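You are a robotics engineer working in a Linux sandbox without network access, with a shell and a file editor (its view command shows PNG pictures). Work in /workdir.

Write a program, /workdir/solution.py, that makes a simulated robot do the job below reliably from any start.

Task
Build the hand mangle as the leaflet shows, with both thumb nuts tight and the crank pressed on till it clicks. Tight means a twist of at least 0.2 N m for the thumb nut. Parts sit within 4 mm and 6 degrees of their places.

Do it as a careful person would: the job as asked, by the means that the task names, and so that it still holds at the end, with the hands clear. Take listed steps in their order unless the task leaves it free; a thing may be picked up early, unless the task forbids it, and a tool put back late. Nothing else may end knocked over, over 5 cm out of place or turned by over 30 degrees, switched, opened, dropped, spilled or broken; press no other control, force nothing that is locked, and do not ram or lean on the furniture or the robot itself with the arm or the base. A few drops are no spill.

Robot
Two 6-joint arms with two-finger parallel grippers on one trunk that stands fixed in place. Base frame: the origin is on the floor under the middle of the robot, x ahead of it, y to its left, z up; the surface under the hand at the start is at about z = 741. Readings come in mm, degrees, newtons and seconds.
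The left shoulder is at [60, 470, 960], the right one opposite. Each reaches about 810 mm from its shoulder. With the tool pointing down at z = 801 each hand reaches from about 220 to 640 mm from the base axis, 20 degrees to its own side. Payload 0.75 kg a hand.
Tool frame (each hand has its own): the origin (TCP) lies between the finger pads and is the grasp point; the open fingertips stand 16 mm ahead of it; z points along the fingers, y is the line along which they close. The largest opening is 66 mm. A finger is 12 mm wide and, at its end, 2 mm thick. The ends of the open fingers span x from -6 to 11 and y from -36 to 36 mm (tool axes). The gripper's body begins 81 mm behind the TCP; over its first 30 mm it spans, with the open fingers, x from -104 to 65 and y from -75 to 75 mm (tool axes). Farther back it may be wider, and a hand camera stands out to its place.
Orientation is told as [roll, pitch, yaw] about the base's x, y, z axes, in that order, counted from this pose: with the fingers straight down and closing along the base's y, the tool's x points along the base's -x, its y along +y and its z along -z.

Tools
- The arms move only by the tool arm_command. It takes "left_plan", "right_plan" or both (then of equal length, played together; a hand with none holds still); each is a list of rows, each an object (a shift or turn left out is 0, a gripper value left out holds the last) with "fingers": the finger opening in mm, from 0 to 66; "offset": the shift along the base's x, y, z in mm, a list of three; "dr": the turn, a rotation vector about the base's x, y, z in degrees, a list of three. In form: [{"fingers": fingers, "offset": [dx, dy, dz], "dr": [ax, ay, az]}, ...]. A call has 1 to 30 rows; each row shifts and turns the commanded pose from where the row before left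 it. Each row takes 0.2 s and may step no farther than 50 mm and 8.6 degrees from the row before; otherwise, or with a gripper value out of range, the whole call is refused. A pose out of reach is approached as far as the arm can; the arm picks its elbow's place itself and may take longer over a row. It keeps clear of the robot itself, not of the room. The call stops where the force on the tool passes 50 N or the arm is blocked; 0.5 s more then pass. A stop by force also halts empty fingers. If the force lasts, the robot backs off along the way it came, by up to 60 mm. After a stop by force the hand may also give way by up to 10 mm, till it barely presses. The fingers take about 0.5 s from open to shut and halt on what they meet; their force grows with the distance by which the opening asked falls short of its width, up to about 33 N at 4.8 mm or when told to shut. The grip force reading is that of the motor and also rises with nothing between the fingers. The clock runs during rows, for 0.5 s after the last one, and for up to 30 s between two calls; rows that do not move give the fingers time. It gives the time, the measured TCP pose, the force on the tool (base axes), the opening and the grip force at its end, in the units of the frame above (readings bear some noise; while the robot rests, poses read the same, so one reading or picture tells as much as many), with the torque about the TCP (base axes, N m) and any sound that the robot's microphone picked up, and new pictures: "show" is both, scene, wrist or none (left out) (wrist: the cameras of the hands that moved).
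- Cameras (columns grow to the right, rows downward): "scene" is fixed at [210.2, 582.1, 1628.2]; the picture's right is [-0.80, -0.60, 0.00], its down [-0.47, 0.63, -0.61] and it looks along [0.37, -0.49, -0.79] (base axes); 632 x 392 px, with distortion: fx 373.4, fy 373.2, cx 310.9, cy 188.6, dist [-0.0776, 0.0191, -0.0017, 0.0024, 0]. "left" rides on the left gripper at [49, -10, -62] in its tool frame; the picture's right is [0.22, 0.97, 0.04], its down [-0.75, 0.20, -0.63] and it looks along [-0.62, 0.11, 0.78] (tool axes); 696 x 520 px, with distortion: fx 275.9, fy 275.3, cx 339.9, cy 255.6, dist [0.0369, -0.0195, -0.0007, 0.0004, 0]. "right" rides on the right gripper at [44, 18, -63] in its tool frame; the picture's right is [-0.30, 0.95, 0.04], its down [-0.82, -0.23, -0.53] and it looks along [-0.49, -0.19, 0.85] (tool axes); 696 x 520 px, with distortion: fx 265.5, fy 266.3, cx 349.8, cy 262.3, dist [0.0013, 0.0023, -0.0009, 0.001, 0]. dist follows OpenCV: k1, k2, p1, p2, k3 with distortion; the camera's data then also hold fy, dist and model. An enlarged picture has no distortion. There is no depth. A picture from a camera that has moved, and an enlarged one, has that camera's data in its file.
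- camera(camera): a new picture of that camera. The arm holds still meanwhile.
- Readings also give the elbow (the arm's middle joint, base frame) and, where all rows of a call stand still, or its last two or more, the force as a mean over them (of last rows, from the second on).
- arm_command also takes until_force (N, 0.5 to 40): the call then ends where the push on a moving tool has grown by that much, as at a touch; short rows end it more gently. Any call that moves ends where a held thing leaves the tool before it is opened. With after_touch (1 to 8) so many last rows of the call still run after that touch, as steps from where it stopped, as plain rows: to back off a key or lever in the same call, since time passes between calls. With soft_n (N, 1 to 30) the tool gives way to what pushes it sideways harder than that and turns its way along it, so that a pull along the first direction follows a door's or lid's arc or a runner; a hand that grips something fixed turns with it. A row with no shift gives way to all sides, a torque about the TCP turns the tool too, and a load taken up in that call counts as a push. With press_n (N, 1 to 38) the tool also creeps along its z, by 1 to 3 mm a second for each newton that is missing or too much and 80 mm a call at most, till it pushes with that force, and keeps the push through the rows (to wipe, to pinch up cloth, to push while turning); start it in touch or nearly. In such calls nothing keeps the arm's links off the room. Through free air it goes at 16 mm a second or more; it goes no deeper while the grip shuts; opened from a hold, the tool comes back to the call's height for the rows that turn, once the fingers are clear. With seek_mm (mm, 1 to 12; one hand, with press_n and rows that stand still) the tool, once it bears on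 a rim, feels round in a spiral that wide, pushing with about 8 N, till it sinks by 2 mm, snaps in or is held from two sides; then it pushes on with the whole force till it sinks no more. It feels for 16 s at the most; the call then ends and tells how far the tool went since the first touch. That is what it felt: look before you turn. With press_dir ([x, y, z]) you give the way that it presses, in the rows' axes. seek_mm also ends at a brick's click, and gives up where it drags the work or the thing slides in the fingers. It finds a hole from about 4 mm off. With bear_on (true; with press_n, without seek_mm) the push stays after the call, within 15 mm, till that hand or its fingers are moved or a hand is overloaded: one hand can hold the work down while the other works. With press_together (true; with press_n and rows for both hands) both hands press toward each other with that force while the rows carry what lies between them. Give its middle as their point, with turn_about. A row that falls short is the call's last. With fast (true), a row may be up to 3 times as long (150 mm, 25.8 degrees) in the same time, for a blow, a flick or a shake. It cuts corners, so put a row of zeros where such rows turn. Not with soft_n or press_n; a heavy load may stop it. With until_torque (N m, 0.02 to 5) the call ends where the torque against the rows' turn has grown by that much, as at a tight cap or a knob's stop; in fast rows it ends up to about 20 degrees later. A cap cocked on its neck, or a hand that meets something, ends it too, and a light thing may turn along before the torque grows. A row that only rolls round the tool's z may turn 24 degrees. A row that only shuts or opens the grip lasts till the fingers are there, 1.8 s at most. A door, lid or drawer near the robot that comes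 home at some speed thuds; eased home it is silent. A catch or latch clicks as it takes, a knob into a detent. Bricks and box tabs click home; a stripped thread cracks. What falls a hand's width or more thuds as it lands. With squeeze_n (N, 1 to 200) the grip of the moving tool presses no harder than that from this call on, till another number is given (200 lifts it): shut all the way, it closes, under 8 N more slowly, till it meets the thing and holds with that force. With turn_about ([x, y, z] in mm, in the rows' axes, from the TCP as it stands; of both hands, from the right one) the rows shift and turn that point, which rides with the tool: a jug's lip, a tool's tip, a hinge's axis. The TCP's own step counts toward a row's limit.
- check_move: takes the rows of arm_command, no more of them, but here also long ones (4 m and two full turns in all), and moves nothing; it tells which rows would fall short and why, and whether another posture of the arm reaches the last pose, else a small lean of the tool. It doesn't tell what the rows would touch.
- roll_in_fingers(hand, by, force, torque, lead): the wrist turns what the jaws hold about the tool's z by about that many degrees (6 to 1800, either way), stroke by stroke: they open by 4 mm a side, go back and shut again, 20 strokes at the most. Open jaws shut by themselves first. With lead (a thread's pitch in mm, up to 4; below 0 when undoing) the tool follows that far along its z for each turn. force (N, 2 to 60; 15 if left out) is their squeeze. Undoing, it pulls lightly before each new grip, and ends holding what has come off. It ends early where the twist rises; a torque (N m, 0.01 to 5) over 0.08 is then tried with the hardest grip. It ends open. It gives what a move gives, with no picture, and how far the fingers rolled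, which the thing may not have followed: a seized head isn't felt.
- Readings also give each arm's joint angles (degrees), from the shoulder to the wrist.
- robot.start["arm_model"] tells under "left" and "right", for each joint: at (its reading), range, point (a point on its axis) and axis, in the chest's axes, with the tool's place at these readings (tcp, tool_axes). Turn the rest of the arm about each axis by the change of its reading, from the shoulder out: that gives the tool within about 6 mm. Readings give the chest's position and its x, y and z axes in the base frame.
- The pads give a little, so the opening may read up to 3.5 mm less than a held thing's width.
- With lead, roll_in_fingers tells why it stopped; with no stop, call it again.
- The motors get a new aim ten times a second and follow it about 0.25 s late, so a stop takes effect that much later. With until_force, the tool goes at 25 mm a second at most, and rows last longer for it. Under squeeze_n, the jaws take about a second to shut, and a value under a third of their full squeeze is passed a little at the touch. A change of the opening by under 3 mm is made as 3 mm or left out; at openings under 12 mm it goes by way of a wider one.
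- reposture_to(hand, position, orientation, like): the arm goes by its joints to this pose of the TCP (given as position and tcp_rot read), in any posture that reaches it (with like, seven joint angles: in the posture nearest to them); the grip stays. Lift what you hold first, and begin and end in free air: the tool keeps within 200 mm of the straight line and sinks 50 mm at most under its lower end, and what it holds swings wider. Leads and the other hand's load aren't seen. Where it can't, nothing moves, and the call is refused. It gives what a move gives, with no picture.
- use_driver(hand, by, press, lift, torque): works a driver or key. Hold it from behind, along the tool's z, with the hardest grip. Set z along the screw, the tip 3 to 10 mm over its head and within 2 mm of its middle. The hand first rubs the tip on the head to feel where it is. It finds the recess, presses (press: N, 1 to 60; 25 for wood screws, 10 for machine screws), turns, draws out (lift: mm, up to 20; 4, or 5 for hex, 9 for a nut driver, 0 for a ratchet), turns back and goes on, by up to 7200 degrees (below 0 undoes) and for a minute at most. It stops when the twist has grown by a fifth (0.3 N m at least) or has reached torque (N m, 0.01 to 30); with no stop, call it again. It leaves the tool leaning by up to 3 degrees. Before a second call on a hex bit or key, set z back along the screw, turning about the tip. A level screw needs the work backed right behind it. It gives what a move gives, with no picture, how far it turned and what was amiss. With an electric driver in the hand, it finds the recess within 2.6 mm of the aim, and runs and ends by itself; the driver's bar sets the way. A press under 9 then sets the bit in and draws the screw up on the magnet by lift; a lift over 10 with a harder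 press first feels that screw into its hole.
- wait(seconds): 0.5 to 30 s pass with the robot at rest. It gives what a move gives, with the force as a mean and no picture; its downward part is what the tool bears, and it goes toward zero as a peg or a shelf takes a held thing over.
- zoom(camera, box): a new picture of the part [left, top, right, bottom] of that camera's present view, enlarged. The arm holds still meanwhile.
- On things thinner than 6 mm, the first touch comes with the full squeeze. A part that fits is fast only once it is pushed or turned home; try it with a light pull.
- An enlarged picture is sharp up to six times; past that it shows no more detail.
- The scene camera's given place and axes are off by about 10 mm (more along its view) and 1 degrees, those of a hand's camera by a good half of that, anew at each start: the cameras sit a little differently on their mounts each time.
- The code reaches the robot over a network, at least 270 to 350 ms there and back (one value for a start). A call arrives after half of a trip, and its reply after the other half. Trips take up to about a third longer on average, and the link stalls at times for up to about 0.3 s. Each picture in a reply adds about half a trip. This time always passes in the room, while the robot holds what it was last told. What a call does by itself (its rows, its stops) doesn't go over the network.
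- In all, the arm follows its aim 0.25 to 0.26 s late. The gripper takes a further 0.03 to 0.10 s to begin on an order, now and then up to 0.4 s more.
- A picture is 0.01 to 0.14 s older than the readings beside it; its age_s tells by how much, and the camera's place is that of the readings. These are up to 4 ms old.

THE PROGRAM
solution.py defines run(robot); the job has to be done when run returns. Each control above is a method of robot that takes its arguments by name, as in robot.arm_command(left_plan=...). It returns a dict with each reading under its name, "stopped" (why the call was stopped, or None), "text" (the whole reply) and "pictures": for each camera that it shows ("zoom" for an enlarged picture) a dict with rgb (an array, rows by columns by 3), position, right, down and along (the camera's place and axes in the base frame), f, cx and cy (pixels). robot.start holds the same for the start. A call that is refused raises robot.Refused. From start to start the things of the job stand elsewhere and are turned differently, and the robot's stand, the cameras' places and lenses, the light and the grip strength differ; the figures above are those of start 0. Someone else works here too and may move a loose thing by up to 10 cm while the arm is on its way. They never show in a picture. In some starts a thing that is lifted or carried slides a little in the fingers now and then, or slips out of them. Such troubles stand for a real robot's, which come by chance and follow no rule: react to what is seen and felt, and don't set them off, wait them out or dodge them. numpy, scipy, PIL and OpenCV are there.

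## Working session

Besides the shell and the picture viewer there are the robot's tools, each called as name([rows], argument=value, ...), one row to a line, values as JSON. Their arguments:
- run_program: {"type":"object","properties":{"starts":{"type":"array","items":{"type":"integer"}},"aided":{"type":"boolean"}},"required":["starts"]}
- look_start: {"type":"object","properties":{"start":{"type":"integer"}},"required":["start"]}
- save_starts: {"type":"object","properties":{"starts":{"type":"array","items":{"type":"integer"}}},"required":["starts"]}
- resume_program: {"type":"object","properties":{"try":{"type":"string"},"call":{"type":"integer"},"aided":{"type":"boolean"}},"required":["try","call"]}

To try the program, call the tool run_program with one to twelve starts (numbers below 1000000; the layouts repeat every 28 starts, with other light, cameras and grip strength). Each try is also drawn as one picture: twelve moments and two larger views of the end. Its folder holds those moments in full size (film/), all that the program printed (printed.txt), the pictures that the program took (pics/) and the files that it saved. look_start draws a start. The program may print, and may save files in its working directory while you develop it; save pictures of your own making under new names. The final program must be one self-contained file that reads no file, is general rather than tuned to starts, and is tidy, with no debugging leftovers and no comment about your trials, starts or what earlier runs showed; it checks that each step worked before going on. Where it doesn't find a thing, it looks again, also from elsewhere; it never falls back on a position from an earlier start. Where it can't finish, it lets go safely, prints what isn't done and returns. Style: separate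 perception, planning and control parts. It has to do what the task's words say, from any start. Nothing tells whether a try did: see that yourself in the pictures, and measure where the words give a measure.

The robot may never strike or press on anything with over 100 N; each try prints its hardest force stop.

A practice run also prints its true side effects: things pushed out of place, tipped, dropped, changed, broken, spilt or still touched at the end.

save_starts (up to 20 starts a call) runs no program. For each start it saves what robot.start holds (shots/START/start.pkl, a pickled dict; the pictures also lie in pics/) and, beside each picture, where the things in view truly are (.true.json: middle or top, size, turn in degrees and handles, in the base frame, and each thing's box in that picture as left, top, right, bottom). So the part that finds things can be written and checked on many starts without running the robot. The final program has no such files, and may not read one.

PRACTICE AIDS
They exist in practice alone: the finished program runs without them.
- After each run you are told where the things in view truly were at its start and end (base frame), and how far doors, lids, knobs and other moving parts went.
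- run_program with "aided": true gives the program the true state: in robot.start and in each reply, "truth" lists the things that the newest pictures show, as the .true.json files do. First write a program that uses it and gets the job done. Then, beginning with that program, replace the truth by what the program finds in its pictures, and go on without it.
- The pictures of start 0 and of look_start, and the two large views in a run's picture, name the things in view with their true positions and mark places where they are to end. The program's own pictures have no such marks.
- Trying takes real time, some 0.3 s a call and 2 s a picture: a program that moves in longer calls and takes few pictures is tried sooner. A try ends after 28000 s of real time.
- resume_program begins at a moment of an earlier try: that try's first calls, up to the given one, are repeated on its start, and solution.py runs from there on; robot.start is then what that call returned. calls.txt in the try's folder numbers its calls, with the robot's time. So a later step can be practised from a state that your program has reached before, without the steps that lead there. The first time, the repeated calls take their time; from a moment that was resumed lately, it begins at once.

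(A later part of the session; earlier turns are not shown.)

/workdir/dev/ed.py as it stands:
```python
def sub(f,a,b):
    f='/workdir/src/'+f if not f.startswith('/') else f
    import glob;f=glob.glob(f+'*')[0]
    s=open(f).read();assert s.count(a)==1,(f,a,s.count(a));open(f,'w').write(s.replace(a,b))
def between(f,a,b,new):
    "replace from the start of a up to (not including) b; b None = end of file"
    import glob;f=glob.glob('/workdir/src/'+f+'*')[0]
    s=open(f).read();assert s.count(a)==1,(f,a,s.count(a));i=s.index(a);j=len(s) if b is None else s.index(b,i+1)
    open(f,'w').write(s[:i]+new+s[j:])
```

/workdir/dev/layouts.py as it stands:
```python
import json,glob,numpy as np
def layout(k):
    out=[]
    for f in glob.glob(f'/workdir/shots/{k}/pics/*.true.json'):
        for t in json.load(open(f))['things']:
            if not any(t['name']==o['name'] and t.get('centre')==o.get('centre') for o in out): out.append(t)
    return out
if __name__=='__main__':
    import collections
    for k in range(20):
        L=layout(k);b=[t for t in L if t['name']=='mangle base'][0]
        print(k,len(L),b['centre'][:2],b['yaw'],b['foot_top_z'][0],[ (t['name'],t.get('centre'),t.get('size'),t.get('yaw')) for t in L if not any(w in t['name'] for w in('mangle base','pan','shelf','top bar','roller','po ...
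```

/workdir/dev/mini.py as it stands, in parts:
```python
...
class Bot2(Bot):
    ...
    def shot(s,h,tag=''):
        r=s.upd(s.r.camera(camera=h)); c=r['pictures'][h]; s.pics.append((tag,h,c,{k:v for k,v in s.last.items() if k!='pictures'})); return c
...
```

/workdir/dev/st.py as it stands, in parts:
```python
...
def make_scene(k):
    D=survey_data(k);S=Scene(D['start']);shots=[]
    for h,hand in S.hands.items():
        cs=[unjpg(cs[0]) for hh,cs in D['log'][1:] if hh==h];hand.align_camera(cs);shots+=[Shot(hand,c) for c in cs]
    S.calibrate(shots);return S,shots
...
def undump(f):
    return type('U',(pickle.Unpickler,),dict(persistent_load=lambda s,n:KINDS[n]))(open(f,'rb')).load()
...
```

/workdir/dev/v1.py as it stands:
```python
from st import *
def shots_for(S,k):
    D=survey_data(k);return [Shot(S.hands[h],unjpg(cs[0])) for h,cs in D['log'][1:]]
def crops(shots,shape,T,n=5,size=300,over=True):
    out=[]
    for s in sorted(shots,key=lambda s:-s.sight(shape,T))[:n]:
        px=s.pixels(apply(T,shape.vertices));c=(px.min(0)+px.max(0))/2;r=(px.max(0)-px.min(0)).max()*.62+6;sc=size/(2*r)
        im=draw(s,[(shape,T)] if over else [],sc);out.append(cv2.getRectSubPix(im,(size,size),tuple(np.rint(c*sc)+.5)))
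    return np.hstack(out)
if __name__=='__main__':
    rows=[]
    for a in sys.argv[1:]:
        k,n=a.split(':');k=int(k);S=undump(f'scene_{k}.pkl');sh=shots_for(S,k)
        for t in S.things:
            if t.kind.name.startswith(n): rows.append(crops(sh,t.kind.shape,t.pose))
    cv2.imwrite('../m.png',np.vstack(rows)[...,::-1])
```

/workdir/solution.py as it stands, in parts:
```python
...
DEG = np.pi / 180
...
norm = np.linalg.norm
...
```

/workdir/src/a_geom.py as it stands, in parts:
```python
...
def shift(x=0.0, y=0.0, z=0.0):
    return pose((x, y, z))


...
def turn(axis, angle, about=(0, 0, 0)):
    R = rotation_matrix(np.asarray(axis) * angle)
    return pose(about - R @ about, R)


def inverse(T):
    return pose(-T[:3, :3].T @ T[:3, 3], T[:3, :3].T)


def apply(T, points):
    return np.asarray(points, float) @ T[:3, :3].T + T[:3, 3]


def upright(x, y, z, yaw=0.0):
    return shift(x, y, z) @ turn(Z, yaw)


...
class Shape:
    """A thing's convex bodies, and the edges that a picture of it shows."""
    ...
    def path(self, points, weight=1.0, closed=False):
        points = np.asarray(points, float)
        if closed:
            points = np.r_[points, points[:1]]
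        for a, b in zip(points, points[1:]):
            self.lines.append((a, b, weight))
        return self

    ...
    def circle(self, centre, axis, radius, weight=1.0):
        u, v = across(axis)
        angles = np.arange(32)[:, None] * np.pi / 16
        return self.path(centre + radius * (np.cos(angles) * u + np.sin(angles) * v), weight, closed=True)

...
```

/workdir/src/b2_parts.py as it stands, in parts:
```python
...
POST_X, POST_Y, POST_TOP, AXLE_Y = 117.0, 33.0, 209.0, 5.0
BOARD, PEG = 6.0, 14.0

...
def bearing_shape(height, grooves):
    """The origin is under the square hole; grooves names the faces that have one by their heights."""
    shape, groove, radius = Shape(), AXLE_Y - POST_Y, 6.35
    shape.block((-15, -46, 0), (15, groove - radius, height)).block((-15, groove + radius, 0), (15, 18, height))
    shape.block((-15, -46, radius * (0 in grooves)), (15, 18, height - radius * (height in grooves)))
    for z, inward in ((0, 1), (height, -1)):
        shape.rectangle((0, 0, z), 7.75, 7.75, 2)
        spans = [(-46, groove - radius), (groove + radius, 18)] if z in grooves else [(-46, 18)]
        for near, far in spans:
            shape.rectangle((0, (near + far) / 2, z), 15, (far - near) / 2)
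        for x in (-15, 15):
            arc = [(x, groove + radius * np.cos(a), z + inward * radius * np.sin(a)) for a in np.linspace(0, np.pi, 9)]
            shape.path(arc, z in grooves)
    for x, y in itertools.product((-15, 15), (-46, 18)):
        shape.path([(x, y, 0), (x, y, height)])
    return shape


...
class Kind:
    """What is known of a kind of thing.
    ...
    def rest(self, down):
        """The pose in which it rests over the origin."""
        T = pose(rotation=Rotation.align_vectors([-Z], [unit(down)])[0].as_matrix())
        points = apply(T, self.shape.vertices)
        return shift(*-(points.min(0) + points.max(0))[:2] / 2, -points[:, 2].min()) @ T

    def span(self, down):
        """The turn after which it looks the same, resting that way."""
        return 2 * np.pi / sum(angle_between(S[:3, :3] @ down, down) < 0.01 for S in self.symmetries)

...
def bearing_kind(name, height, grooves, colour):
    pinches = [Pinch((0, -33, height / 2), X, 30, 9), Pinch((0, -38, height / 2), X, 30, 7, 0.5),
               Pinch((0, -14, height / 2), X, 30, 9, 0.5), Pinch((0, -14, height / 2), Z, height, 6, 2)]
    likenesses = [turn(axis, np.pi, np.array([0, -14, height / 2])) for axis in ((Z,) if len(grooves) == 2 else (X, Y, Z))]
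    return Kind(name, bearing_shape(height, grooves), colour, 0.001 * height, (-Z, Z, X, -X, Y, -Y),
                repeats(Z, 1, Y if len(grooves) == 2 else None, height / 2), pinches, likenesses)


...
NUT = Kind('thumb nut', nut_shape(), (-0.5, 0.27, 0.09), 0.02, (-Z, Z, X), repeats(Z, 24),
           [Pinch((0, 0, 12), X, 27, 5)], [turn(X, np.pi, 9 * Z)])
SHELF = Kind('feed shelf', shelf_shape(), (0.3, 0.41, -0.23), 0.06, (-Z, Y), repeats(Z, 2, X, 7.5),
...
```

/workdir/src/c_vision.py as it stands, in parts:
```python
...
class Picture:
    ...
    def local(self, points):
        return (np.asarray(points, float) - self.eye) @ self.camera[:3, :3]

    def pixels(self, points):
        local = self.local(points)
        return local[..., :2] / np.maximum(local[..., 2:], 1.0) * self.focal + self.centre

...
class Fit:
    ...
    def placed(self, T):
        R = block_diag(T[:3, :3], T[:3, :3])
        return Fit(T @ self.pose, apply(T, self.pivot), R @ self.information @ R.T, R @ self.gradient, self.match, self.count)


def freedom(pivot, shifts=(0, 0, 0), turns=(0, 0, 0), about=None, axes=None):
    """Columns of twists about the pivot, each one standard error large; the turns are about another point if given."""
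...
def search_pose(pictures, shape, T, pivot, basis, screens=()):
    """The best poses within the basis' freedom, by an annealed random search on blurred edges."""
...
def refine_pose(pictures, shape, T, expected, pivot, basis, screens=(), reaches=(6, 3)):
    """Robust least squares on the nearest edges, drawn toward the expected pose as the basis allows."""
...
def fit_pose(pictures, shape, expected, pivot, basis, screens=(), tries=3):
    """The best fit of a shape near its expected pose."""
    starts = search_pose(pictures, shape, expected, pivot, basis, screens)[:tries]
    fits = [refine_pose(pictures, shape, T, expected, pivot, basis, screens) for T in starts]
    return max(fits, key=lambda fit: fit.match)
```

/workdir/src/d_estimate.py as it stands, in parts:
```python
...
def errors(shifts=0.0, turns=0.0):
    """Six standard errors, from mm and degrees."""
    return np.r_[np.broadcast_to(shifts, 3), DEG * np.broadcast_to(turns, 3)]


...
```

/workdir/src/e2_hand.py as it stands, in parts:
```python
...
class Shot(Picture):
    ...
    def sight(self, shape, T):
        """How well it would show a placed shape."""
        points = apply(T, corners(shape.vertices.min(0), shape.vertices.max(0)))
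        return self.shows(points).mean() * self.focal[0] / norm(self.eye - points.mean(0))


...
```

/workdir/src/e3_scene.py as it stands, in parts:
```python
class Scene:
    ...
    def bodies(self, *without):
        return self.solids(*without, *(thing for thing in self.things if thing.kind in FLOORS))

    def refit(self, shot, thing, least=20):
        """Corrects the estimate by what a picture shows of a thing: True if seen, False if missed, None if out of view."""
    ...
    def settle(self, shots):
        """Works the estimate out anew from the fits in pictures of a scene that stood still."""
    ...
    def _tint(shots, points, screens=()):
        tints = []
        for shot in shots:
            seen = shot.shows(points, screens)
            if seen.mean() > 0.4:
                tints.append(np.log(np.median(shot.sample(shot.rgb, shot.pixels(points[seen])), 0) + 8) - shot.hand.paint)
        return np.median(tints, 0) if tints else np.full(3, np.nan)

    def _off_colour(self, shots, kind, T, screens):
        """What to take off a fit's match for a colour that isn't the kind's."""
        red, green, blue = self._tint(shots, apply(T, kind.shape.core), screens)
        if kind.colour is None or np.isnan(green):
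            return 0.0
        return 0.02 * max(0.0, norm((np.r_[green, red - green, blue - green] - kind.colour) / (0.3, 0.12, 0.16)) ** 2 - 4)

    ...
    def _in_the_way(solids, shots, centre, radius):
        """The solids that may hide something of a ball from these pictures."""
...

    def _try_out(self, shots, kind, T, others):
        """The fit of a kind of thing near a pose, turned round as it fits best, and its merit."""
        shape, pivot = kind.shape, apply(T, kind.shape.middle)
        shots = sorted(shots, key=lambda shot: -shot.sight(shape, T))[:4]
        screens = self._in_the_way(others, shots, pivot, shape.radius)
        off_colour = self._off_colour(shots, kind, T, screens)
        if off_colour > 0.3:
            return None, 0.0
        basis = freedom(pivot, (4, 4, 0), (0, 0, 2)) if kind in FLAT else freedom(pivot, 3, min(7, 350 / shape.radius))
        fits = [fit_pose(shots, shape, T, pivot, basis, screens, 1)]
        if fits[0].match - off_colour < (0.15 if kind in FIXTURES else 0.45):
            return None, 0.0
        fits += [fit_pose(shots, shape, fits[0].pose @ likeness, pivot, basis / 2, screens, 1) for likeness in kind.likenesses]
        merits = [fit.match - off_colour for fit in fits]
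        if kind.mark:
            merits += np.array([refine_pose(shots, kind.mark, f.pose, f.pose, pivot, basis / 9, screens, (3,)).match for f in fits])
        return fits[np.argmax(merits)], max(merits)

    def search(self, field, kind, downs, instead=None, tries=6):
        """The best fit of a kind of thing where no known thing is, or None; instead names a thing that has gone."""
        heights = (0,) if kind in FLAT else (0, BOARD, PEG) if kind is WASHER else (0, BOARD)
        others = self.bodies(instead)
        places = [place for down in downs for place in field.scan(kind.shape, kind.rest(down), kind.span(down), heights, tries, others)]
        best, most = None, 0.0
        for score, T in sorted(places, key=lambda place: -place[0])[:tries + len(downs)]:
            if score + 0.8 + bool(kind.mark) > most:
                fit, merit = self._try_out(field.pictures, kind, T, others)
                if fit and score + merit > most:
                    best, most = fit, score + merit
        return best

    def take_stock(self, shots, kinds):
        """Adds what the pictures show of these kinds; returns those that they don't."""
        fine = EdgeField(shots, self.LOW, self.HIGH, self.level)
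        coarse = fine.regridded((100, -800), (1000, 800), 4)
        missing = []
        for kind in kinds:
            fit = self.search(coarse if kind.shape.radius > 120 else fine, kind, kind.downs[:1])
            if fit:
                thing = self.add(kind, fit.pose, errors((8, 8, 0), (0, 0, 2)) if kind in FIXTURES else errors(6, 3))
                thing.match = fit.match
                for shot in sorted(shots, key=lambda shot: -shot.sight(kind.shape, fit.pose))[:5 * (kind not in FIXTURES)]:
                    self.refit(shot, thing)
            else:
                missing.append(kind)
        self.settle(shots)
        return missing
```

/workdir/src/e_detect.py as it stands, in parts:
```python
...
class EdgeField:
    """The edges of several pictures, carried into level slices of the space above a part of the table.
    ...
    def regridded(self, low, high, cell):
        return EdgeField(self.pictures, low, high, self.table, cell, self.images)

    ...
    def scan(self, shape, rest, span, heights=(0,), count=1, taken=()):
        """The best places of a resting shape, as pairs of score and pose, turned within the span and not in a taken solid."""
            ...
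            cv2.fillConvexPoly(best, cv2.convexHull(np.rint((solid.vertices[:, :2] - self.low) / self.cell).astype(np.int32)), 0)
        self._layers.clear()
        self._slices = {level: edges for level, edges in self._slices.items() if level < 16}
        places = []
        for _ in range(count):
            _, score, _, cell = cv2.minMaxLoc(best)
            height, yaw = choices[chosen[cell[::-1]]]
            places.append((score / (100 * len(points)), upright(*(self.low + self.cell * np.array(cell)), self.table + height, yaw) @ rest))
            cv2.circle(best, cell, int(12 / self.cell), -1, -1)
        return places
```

View /workdir/m.png

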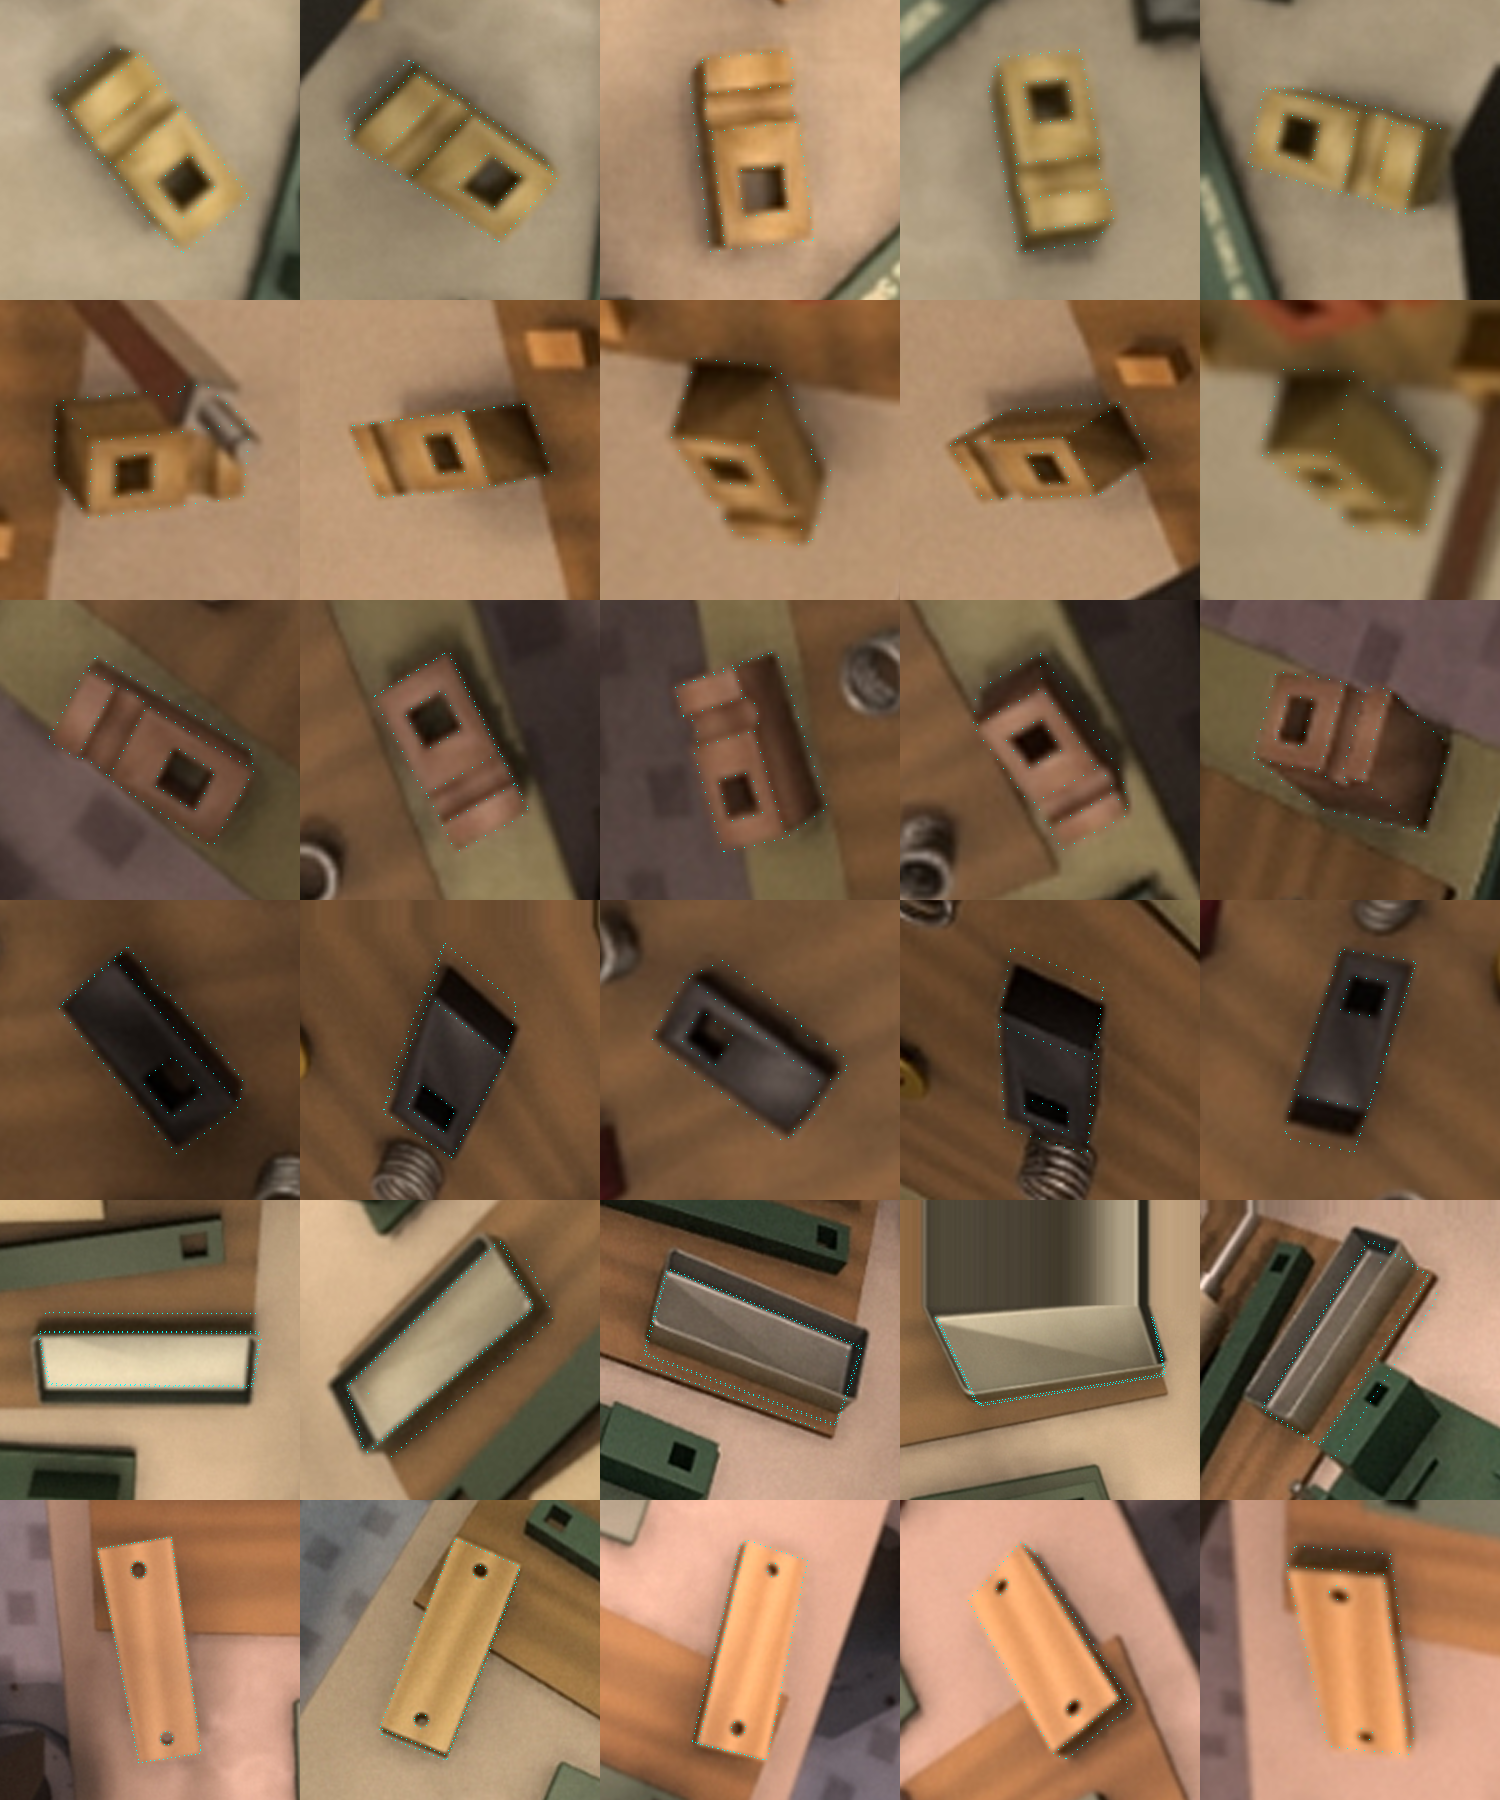

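```bash
cd /workdir/dev; python - <<'E'
from ed import *
between('e3_scene',"    def _try_out(self","    def search(self",'''    def _try_out(self, shots, kind, T, others):
        """The fit of a kind of thing near a pose, turned round as it fits best, and its merit."""
        shape, pivot = kind.shape, apply(T, kind.shape.middle)
        shots = sorted(shots, key=lambda shot: -shot.sight(shape, T))[:5]
        screens = self._in_the_way(others, shots, pivot, shape.radius)
        off_colour = self._off_colour(shots, kind, T, screens)
        if off_colour > 0.3:
            return None, 0.0
        basis = freedom(pivot, (4, 4, 0), (0, 0, 2)) if kind in FLAT else freedom(pivot, (2, 2, 1.2), min(6, 200 / shape.radius))
        fits = [fit_pose(shots, shape, T, pivot, basis, screens, 1)]
        if fits[0].match - off_colour < (0.15 if kind in FIXTURES else 0.42):
            return None, 0.0
        fits += [fit_pose(shots, shape, fits[0].pose @ likeness, pivot, basis / 2, screens, 0) for likeness in kind.likenesses]
        merits = np.array([fit.match - off_colour - 0.2 * ((fit.pose @ inverse(T))[2, 2] < 0) for fit in fits])
        for number, fit in enumerate(fits if kind.mark else ()):
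            mark = refine_pose(shots, kind.mark, fit.pose, fit.pose, pivot, basis / 9, screens + shape.placed(fit.pose), (3,))
            merits[number] += (mark.match - 0.3) * mark.count / (mark.count + 10)
        return fits[merits.argmax()], merits.max()

''')
sub('e3_scene',"score + 0.8 + bool(kind.mark) > most","score + 0.8 + 0.4 * bool(kind.mark) > most")
sub('e3_scene',"""                thing = self.add(kind, fit.pose, errors((8, 8, 0), (0, 0, 2)) if kind in FIXTURES else errors(6, 3))
""","""                thing = self.add(kind, fit.pose, errors((8, 8, 0), (0, 0, 2)) if kind in FIXTURES else errors(2, min(4, 100 / kind.shape.radius)))
""")
sub('c_vision',"starts = search_pose(pictures, shape, expected, pivot, basis, screens)[:tries]","starts = [expected] + (search_pose(pictures, shape, expected, pivot, basis, screens)[:tries] if tries else [])")
sub('c_vision',"tries=3","tries=2")
sub('b2_parts',"pinches, likenesses)","pinches, likenesses, mark)")
sub('b2_parts',"""    return Kind(name, bearing_shape""","""    mark = Shape()
    for y in (AXLE_Y - POST_Y - GROOVE, AXLE_Y - POST_Y + GROOVE):
        mark.path([(-13, y, grooves[-1]), (13, y, grooves[-1])])
    return Kind(name, bearing_shape""")
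sub('b2_parts',"BOARD, PEG = 6.0, 14.0","BOARD, PEG, GROOVE = 6.0, 14.0, 6.35")
sub('b2_parts',"AXLE_Y - POST_Y, 6.35","AXLE_Y - POST_Y, GROOVE")
sub('b2_parts',"[turn(X, np.pi, 9 * Z)])","[turn(X, np.pi, 9 * Z)], Shape().circle((0, 0, 0), Z, 9))")
E
cat > d3.py <<'E'
from st import *
from v1 import *
k=3;S,shots=make_scene(k);L=layout(k);off=S.the(BASE).middle-L[0]['centre']
F=EdgeField(shots,S.LOW,S.HIGH,S.level)
B=[t for t in L if t['name']=='beech bearing'];print([t['centre'] for t in B])
for s,T in F.scan(BEECH.shape,BEECH.rest(-Z),2*np.pi,(0,6),12):
    f,m=S._try_out(shots,BEECH,T,[]);print(round(s,2),apply(T,BEECH.shape.middle),m,S._off_colour(shots,BEECH,T,[]),S._tint(shots,apply(T,BEECH.shape.core)))
cv2.imwrite('../m.png',np.vstack([crops(shots,BEECH.shape,upright(*(t['centre']+off-16.5*Z),t['yaw']*DEG)@shift(0,14,0)) for t in B])[...,::-1])
E
python d3.py
```

```text
[[720.0, -464.0, 754.0], [331.0, -329.0, 750.0]]
0.74 [ 345.   -127.5   755.75] 0.0 0.670850269260351 [ 0.35 -0.64 -0.35]
0.58 [ 325.   -330.    749.75] 1.1618920732915132 0.0 [ 0.5   0.06 -0.01]
0.57 [ 575.   -317.5   755.75] 0.0 1.0995769185899806 [ 0.21 -0.96 -0.66]
0.57 [562.5   52.5  755.75] 0.0 0.34837439259602315 [-0.52 -0.5  -0.55]
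0.56 [ 557.5  -180.    755.75] 0.0 0.3811720072531265 [-0.65 -0.62 -0.69]
0.49 [ 345.   -155.    755.75] 0.5190325013707611 0.0 [0.62 0.12 0.16]
0.48 [ 342.5  -137.5   749.75] 0.0 0.49092474793149476 [ 0.44 -0.49 -0.24]
0.43 [ 347.5  -117.5   755.75] 0.0 0.6118361173033801 [ 0.5  -0.46 -0.14]
0.43 [ 412.5  -140.    749.75] 0.0 0.1441243826175806 [-0.13 -0.4  -0.26]
0.42 [ 467.5  -335.    749.75] 0.0 0.17122633000107662 [-0.31 -0.61 -0.49]
0.41 [ 327.5  -342.5   749.75] 0.6723021605378166 0.0 [0.43 0.07 0.01]
0.4 [ 332.5  -355.    749.75] 0.4124330457328579 0.0 [0.61 0.3  0.19]
```

View /workdir/m.png

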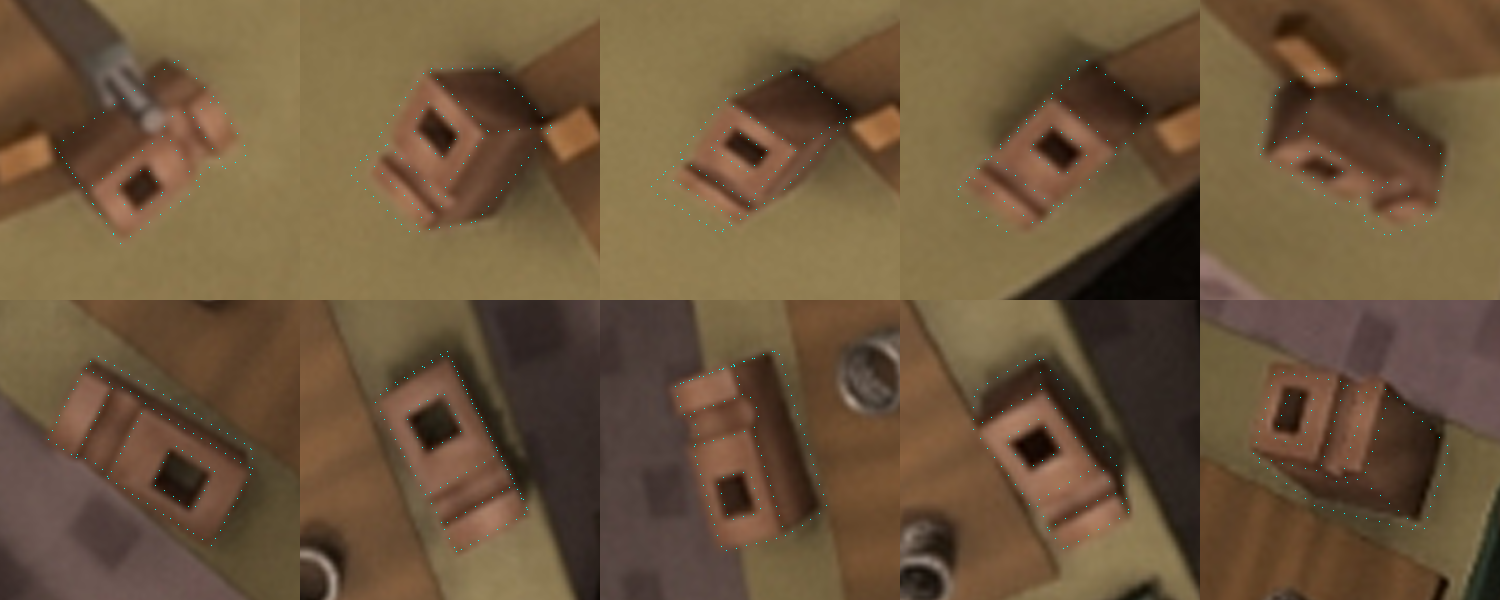

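```bash
cd /workdir/dev; python - <<'E'
from ed import *
sub('e_detect',"int(12 / self.cell)","int(min(0.7 * shape.radius, 24) / self.cell)")
between('e3_scene',"    def _try_out(self",None,'''    def _try_out(self, shots, kind, T, others, least):
        """The fit of a kind of thing near a pose, turned round as it fits best, and its merit."""
        shape, pivot = kind.shape, apply(T, kind.shape.middle)
        shots = sorted(shots, key=lambda shot: -shot.sight(shape, T))[:5]
        screens = self._in_the_way(others, shots, pivot, shape.radius)
        off_colour = self._off_colour(shots, kind, T, screens)
        if off_colour > 0.85 - least:
            return None, 0.0
        basis = freedom(pivot, (4, 4, 0), (0, 0, 2)) if kind in FLAT else freedom(pivot, (2, 2, 1.2), min(6, 200 / shape.radius))
        fits = [fit_pose(shots, shape, T, pivot, basis, screens, 1)]
        if fits[0].match - off_colour < least - 0.12:
            return None, 0.0
        fits += [fit_pose(shots, shape, fits[0].pose @ likeness, pivot, basis / 2, screens, 0) for likeness in kind.likenesses]
        merits = np.array([fit.match - off_colour - 0.2 * ((fit.pose @ inverse(T))[2, 2] < 0) for fit in fits])
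        for number, fit in enumerate(fits if kind.mark else ()):
            mark = refine_pose(shots, kind.mark, fit.pose, fit.pose, pivot, basis / 9, screens + shape.placed(fit.pose), (3,))
            merits[number] += (mark.match - 0.3) * mark.count / (mark.count + 10)
        best = fits[merits.argmax()]
        return (best, merits.max()) if best.match - off_colour > least else (None, 0.0)

    def search(self, field, kind, hard, instead=None):
        """The best fit of a kind of thing where no known thing is, or None; instead names a thing that has gone.

        A hard search tries more places and all the ways in which it can lie, and is content with less.
        """
        shape, others = kind.shape, self.bodies(instead)
        heights = (0,) if kind in FLAT else (0, BOARD, PEG) if kind is WASHER else (0, BOARD)
        least = 0.15 if kind in FIXTURES else 0.47 if hard or shape.radius > 60 else 0.62
        best, most = None, 0.0
        for number, down in enumerate(kind.downs[:None if hard else 1]):
            tries = 16 if hard and not number else 4
            for score, T in field.scan(shape, kind.rest(down), kind.span(down), heights, tries, others):
                score -= 0.1 * bool(number)
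                if score + 0.8 + 0.4 * bool(kind.mark) > most:
                    fit, merit = self._try_out(field.pictures, kind, T, others, least)
                    if fit and score + merit > most:
                        best, most = fit, score + merit
        return best

    def take_stock(self, shots, kinds):
        """Adds what the pictures show of these kinds; returns those that they don't."""
        fine = EdgeField(shots, self.LOW, self.HIGH, self.level)
        coarse = fine.regridded((100, -800), (1000, 800), 4)
        missing = list(kinds)
        for hard in (False, True):
            for kind in list(missing):
                fit = self.search(coarse if kind.shape.radius > 120 else fine, kind, hard)
                if fit:
                    missing.remove(kind)
                    fixed = kind in FIXTURES
                    doubt = errors((8, 8, 0), (0, 0, 2)) if fixed else errors(2, min(4, 100 / kind.shape.radius))
                    thing = self.add(kind, fit.pose, doubt)
                    thing.match = fit.match + hard
                    for shot in sorted(shots, key=lambda shot: -shot.sight(kind.shape, fit.pose))[:0 if fixed else 5]:
                        self.refit(shot, thing)
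        self.settle(shots)
        return missing
''')
E
(python st.py 0 1 2 3 5 > o1.txt 2>&1 &  python st.py 6 8 13 15 18 > o2.txt 2>&1; wait); cat o1.txt o2.txt
```

```text
0 3+37 s 244 MB []  tabe 36 leat 58 rigd 47 lefd 61 squt 65(2) squt 63(2) lonr 60(3) shor 60(2) topr 74(1) drin 72(4) feef 66(2) redg 72(1) redg 76(2) beeg 77(1) beeg 75(3) blag 83(2) blag 74(1) wasr 74(65) wasr 75(1) thut 76 thut 73 preg 66(1) preg 152(210) crak 154
1 3+34 s 248 MB []  tabe 51 leat 44 rigd 58 lefd 54 squt 55(1) squt 52(6) lonr 53(0) shor 61(1) topr 59(0) drin 65(3) feef 79(1) redg 67(0) redg 74(1) beeg 72(0) beeg 65(1) blag 85(2) blag 79(0) wasr 69(2) wasr 71(63) thut 69 thut 76 preg 65(2) preg 63(139) crak 64
2 4+35 s 248 MB []  tabe 40 leat 42 rigd 66 lefd 60 squt 67(2) squt 68(3) lonr 48(10) shor 54(2) topr 78(1) drin 66(3) feef 61(1) redg 77(1) redg 65(2) beeg 69(4) beeg 76(2) blag 81(1) blag 74(1) wasr 77(66) wasr 80(3) thut 73 thut 74 preg 63(2) crak 68 preg 159(116)
3 3+40 s 248 MB []  tabe 50 leat 44 rigd 38 lefd 39 squt 60(2) squt 56(3) lonr 53(0) shor 66(1) topr 84(1) drin 74(2) feef 83(2) redg 80(2) redg 72(0) beeg 72(2) blag 82(1) blag 80(1) wasr 70(66) wasr 67(1) thut 77 thut 78 preg 69(152) preg 65(2) crak 70 beeg 154(3)
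5 3+32 s 249 MB []  tabe 34 leat 48 rigd 49 lefd 51 squt 61(3) squt 64(2) lonr 57(1) shor 63(1) topr 73(0) drin 68(3) feef 73(1) redg 78(1) redg 77(2) beeg 76(2) beeg 71(1) blag 84(1) blag 76(2) wasr 74(66) wasr 78(1) thut 80 thut 70 preg 71(2) preg 66(166) crak 73
6 3+35 s 245 MB []  tabe 38 leat 62 rigd 72 lefd 59 squt 66(3) squt 60(5) lonr 57(6) shor 61(4) topr 82(4) drin 74(5) feef 71(2) redg 66(4) beeg 72(6) beeg 75(6) blag 77(4) blag 76(4) wasr 73(5) wasr 70(64) thut 80 thut 71 preg 70(4) preg 63(226) crak 71 redg 183(3)
8 3+36 s 248 MB []  tabe 39 leat 46 rigd 57 lefd 45 squt 66(2) squt 63(1) lonr 51(0) shor 64(2) topr 68(1) drin 60(5) feef 55(0) redg 69(1) redg 75(1) beeg 79(1) beeg 64(3) blag 75(3) blag 72(2) wasr 83(2) wasr 74(65) thut 76 thut 77 crak 65 preg 161(1) preg 157(216)
13 3+33 s 249 MB []  tabe 36 leat 55 rigd 71 lefd 71 squt 70(2) squt 67(2) lonr 51(4) shor 67(4) topr 81(2) drin 78(4) feef 78(1) redg 82(2) redg 79(2) beeg 78(2) beeg 79(4) blag 83(2) blag 80(4) wasr 79(65) wasr 77(3) thut 76 thut 76 preg 67(3) preg 65(146) crak 68
15 4+36 s 249 MB []  tabe 39 leat 44 rigd 69 lefd 60 squt 68(0) squt 67(3) lonr 54(7) shor 54(3) topr 80(2) drin 70(3) feef 81(1) redg 77(1) redg 62(4) beeg 77(2) beeg 77(2) blag 75(3) blag 72(3) wasr 74(3) wasr 65(62) thut 77 thut 76 preg 66(4) preg 63(118) crak 161
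18 3+31 s 249 MB []  tabe 40 leat 41 rigd 69 lefd 66 squt 65(0) squt 54(1) lonr 57(0) shor 67(1) topr 80(0) drin 71(2) feef 72(0) redg 73(0) redg 76(0) beeg 73(0) beeg 79(0) blag 83(0) blag 78(0) wasr 78(1) wasr 76(63) thut 78 thut 82 preg 71(0) preg 73(114) crak 75
```

```bash
cd /workdir/dev; python v1.py 0:press 0:crank 15:crank 2:long
```

```text
(no output)
```

View /workdir/m.png

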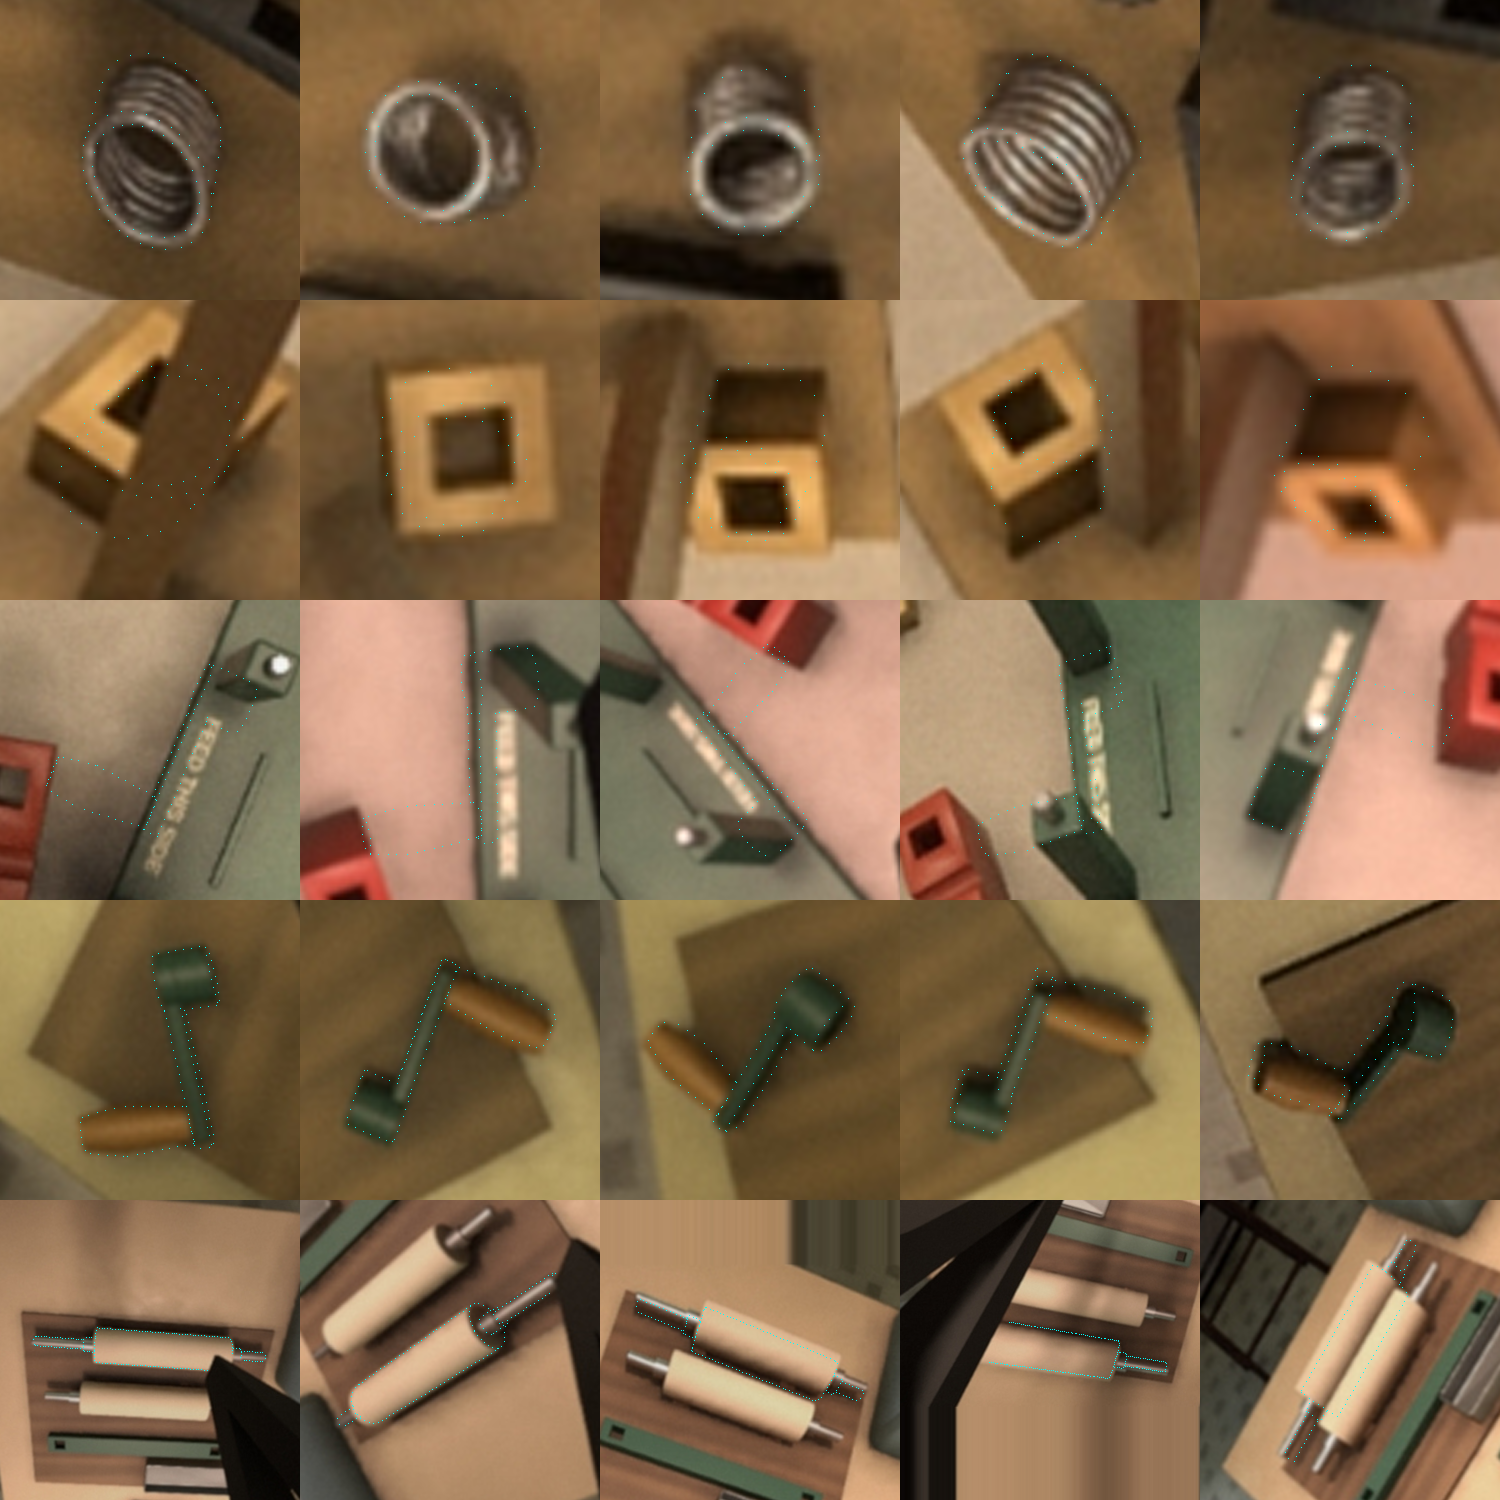

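```bash
cd /workdir/dev; cat > top.py <<'E'
from v1 import *
def topview(S,shots,sc=0.9,z=15):
    xs=np.arange(860,150,-1/sc);ys=np.arange(640,-720,-1/sc);P=np.stack([*np.meshgrid(xs,ys,indexing='ij'),np.full((len(xs),len(ys)),S.level+z)],-1)
    im=np.zeros(P.shape,np.uint8);best=np.zeros(P.shape[:2])
    for s in shots:
        px=s.pixels(P).astype(np.float32);m=cv2.remap(s.mask,px,None,cv2.INTER_NEAREST)*(s.local(P)[...,2]>50);w=m/norm(P-s.eye,axis=-1)**3*(s.eye[2]-S.level)**2
        c=cv2.remap(s.rgb,px,None,cv2.INTER_LINEAR);im[w>best]=c[w>best];best=np.maximum(best,w)
    if not shots: im[:]=60
    uv=lambda p:np.rint(np.stack([(640-p[...,1])*sc,(860-p[...,0])*sc],-1)).astype(np.int32)
    for t in S.things:
        for so in t.solids: cv2.polylines(im,[cv2.convexHull(uv(so.vertices))],True,(0,255,255),1)
        cv2.putText(im,t.kind.name.split()[0 if 'bear' in t.kind.name or 'roll' in t.kind.name else -1],tuple(uv(t.middle)+(12,0)),0,.4,(255,255,0))
    return im
if __name__=='__main__':
    rows=[]
    for k in map(int,sys.argv[1:]):
        S=undump(f'scene_{k}.pkl');rows.append(topview(S,shots_for(S,k)))
    cv2.imwrite('../m.png',np.vstack(rows)[...,::-1])
E
python top.py 0 3
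```

```text
(no output)
```

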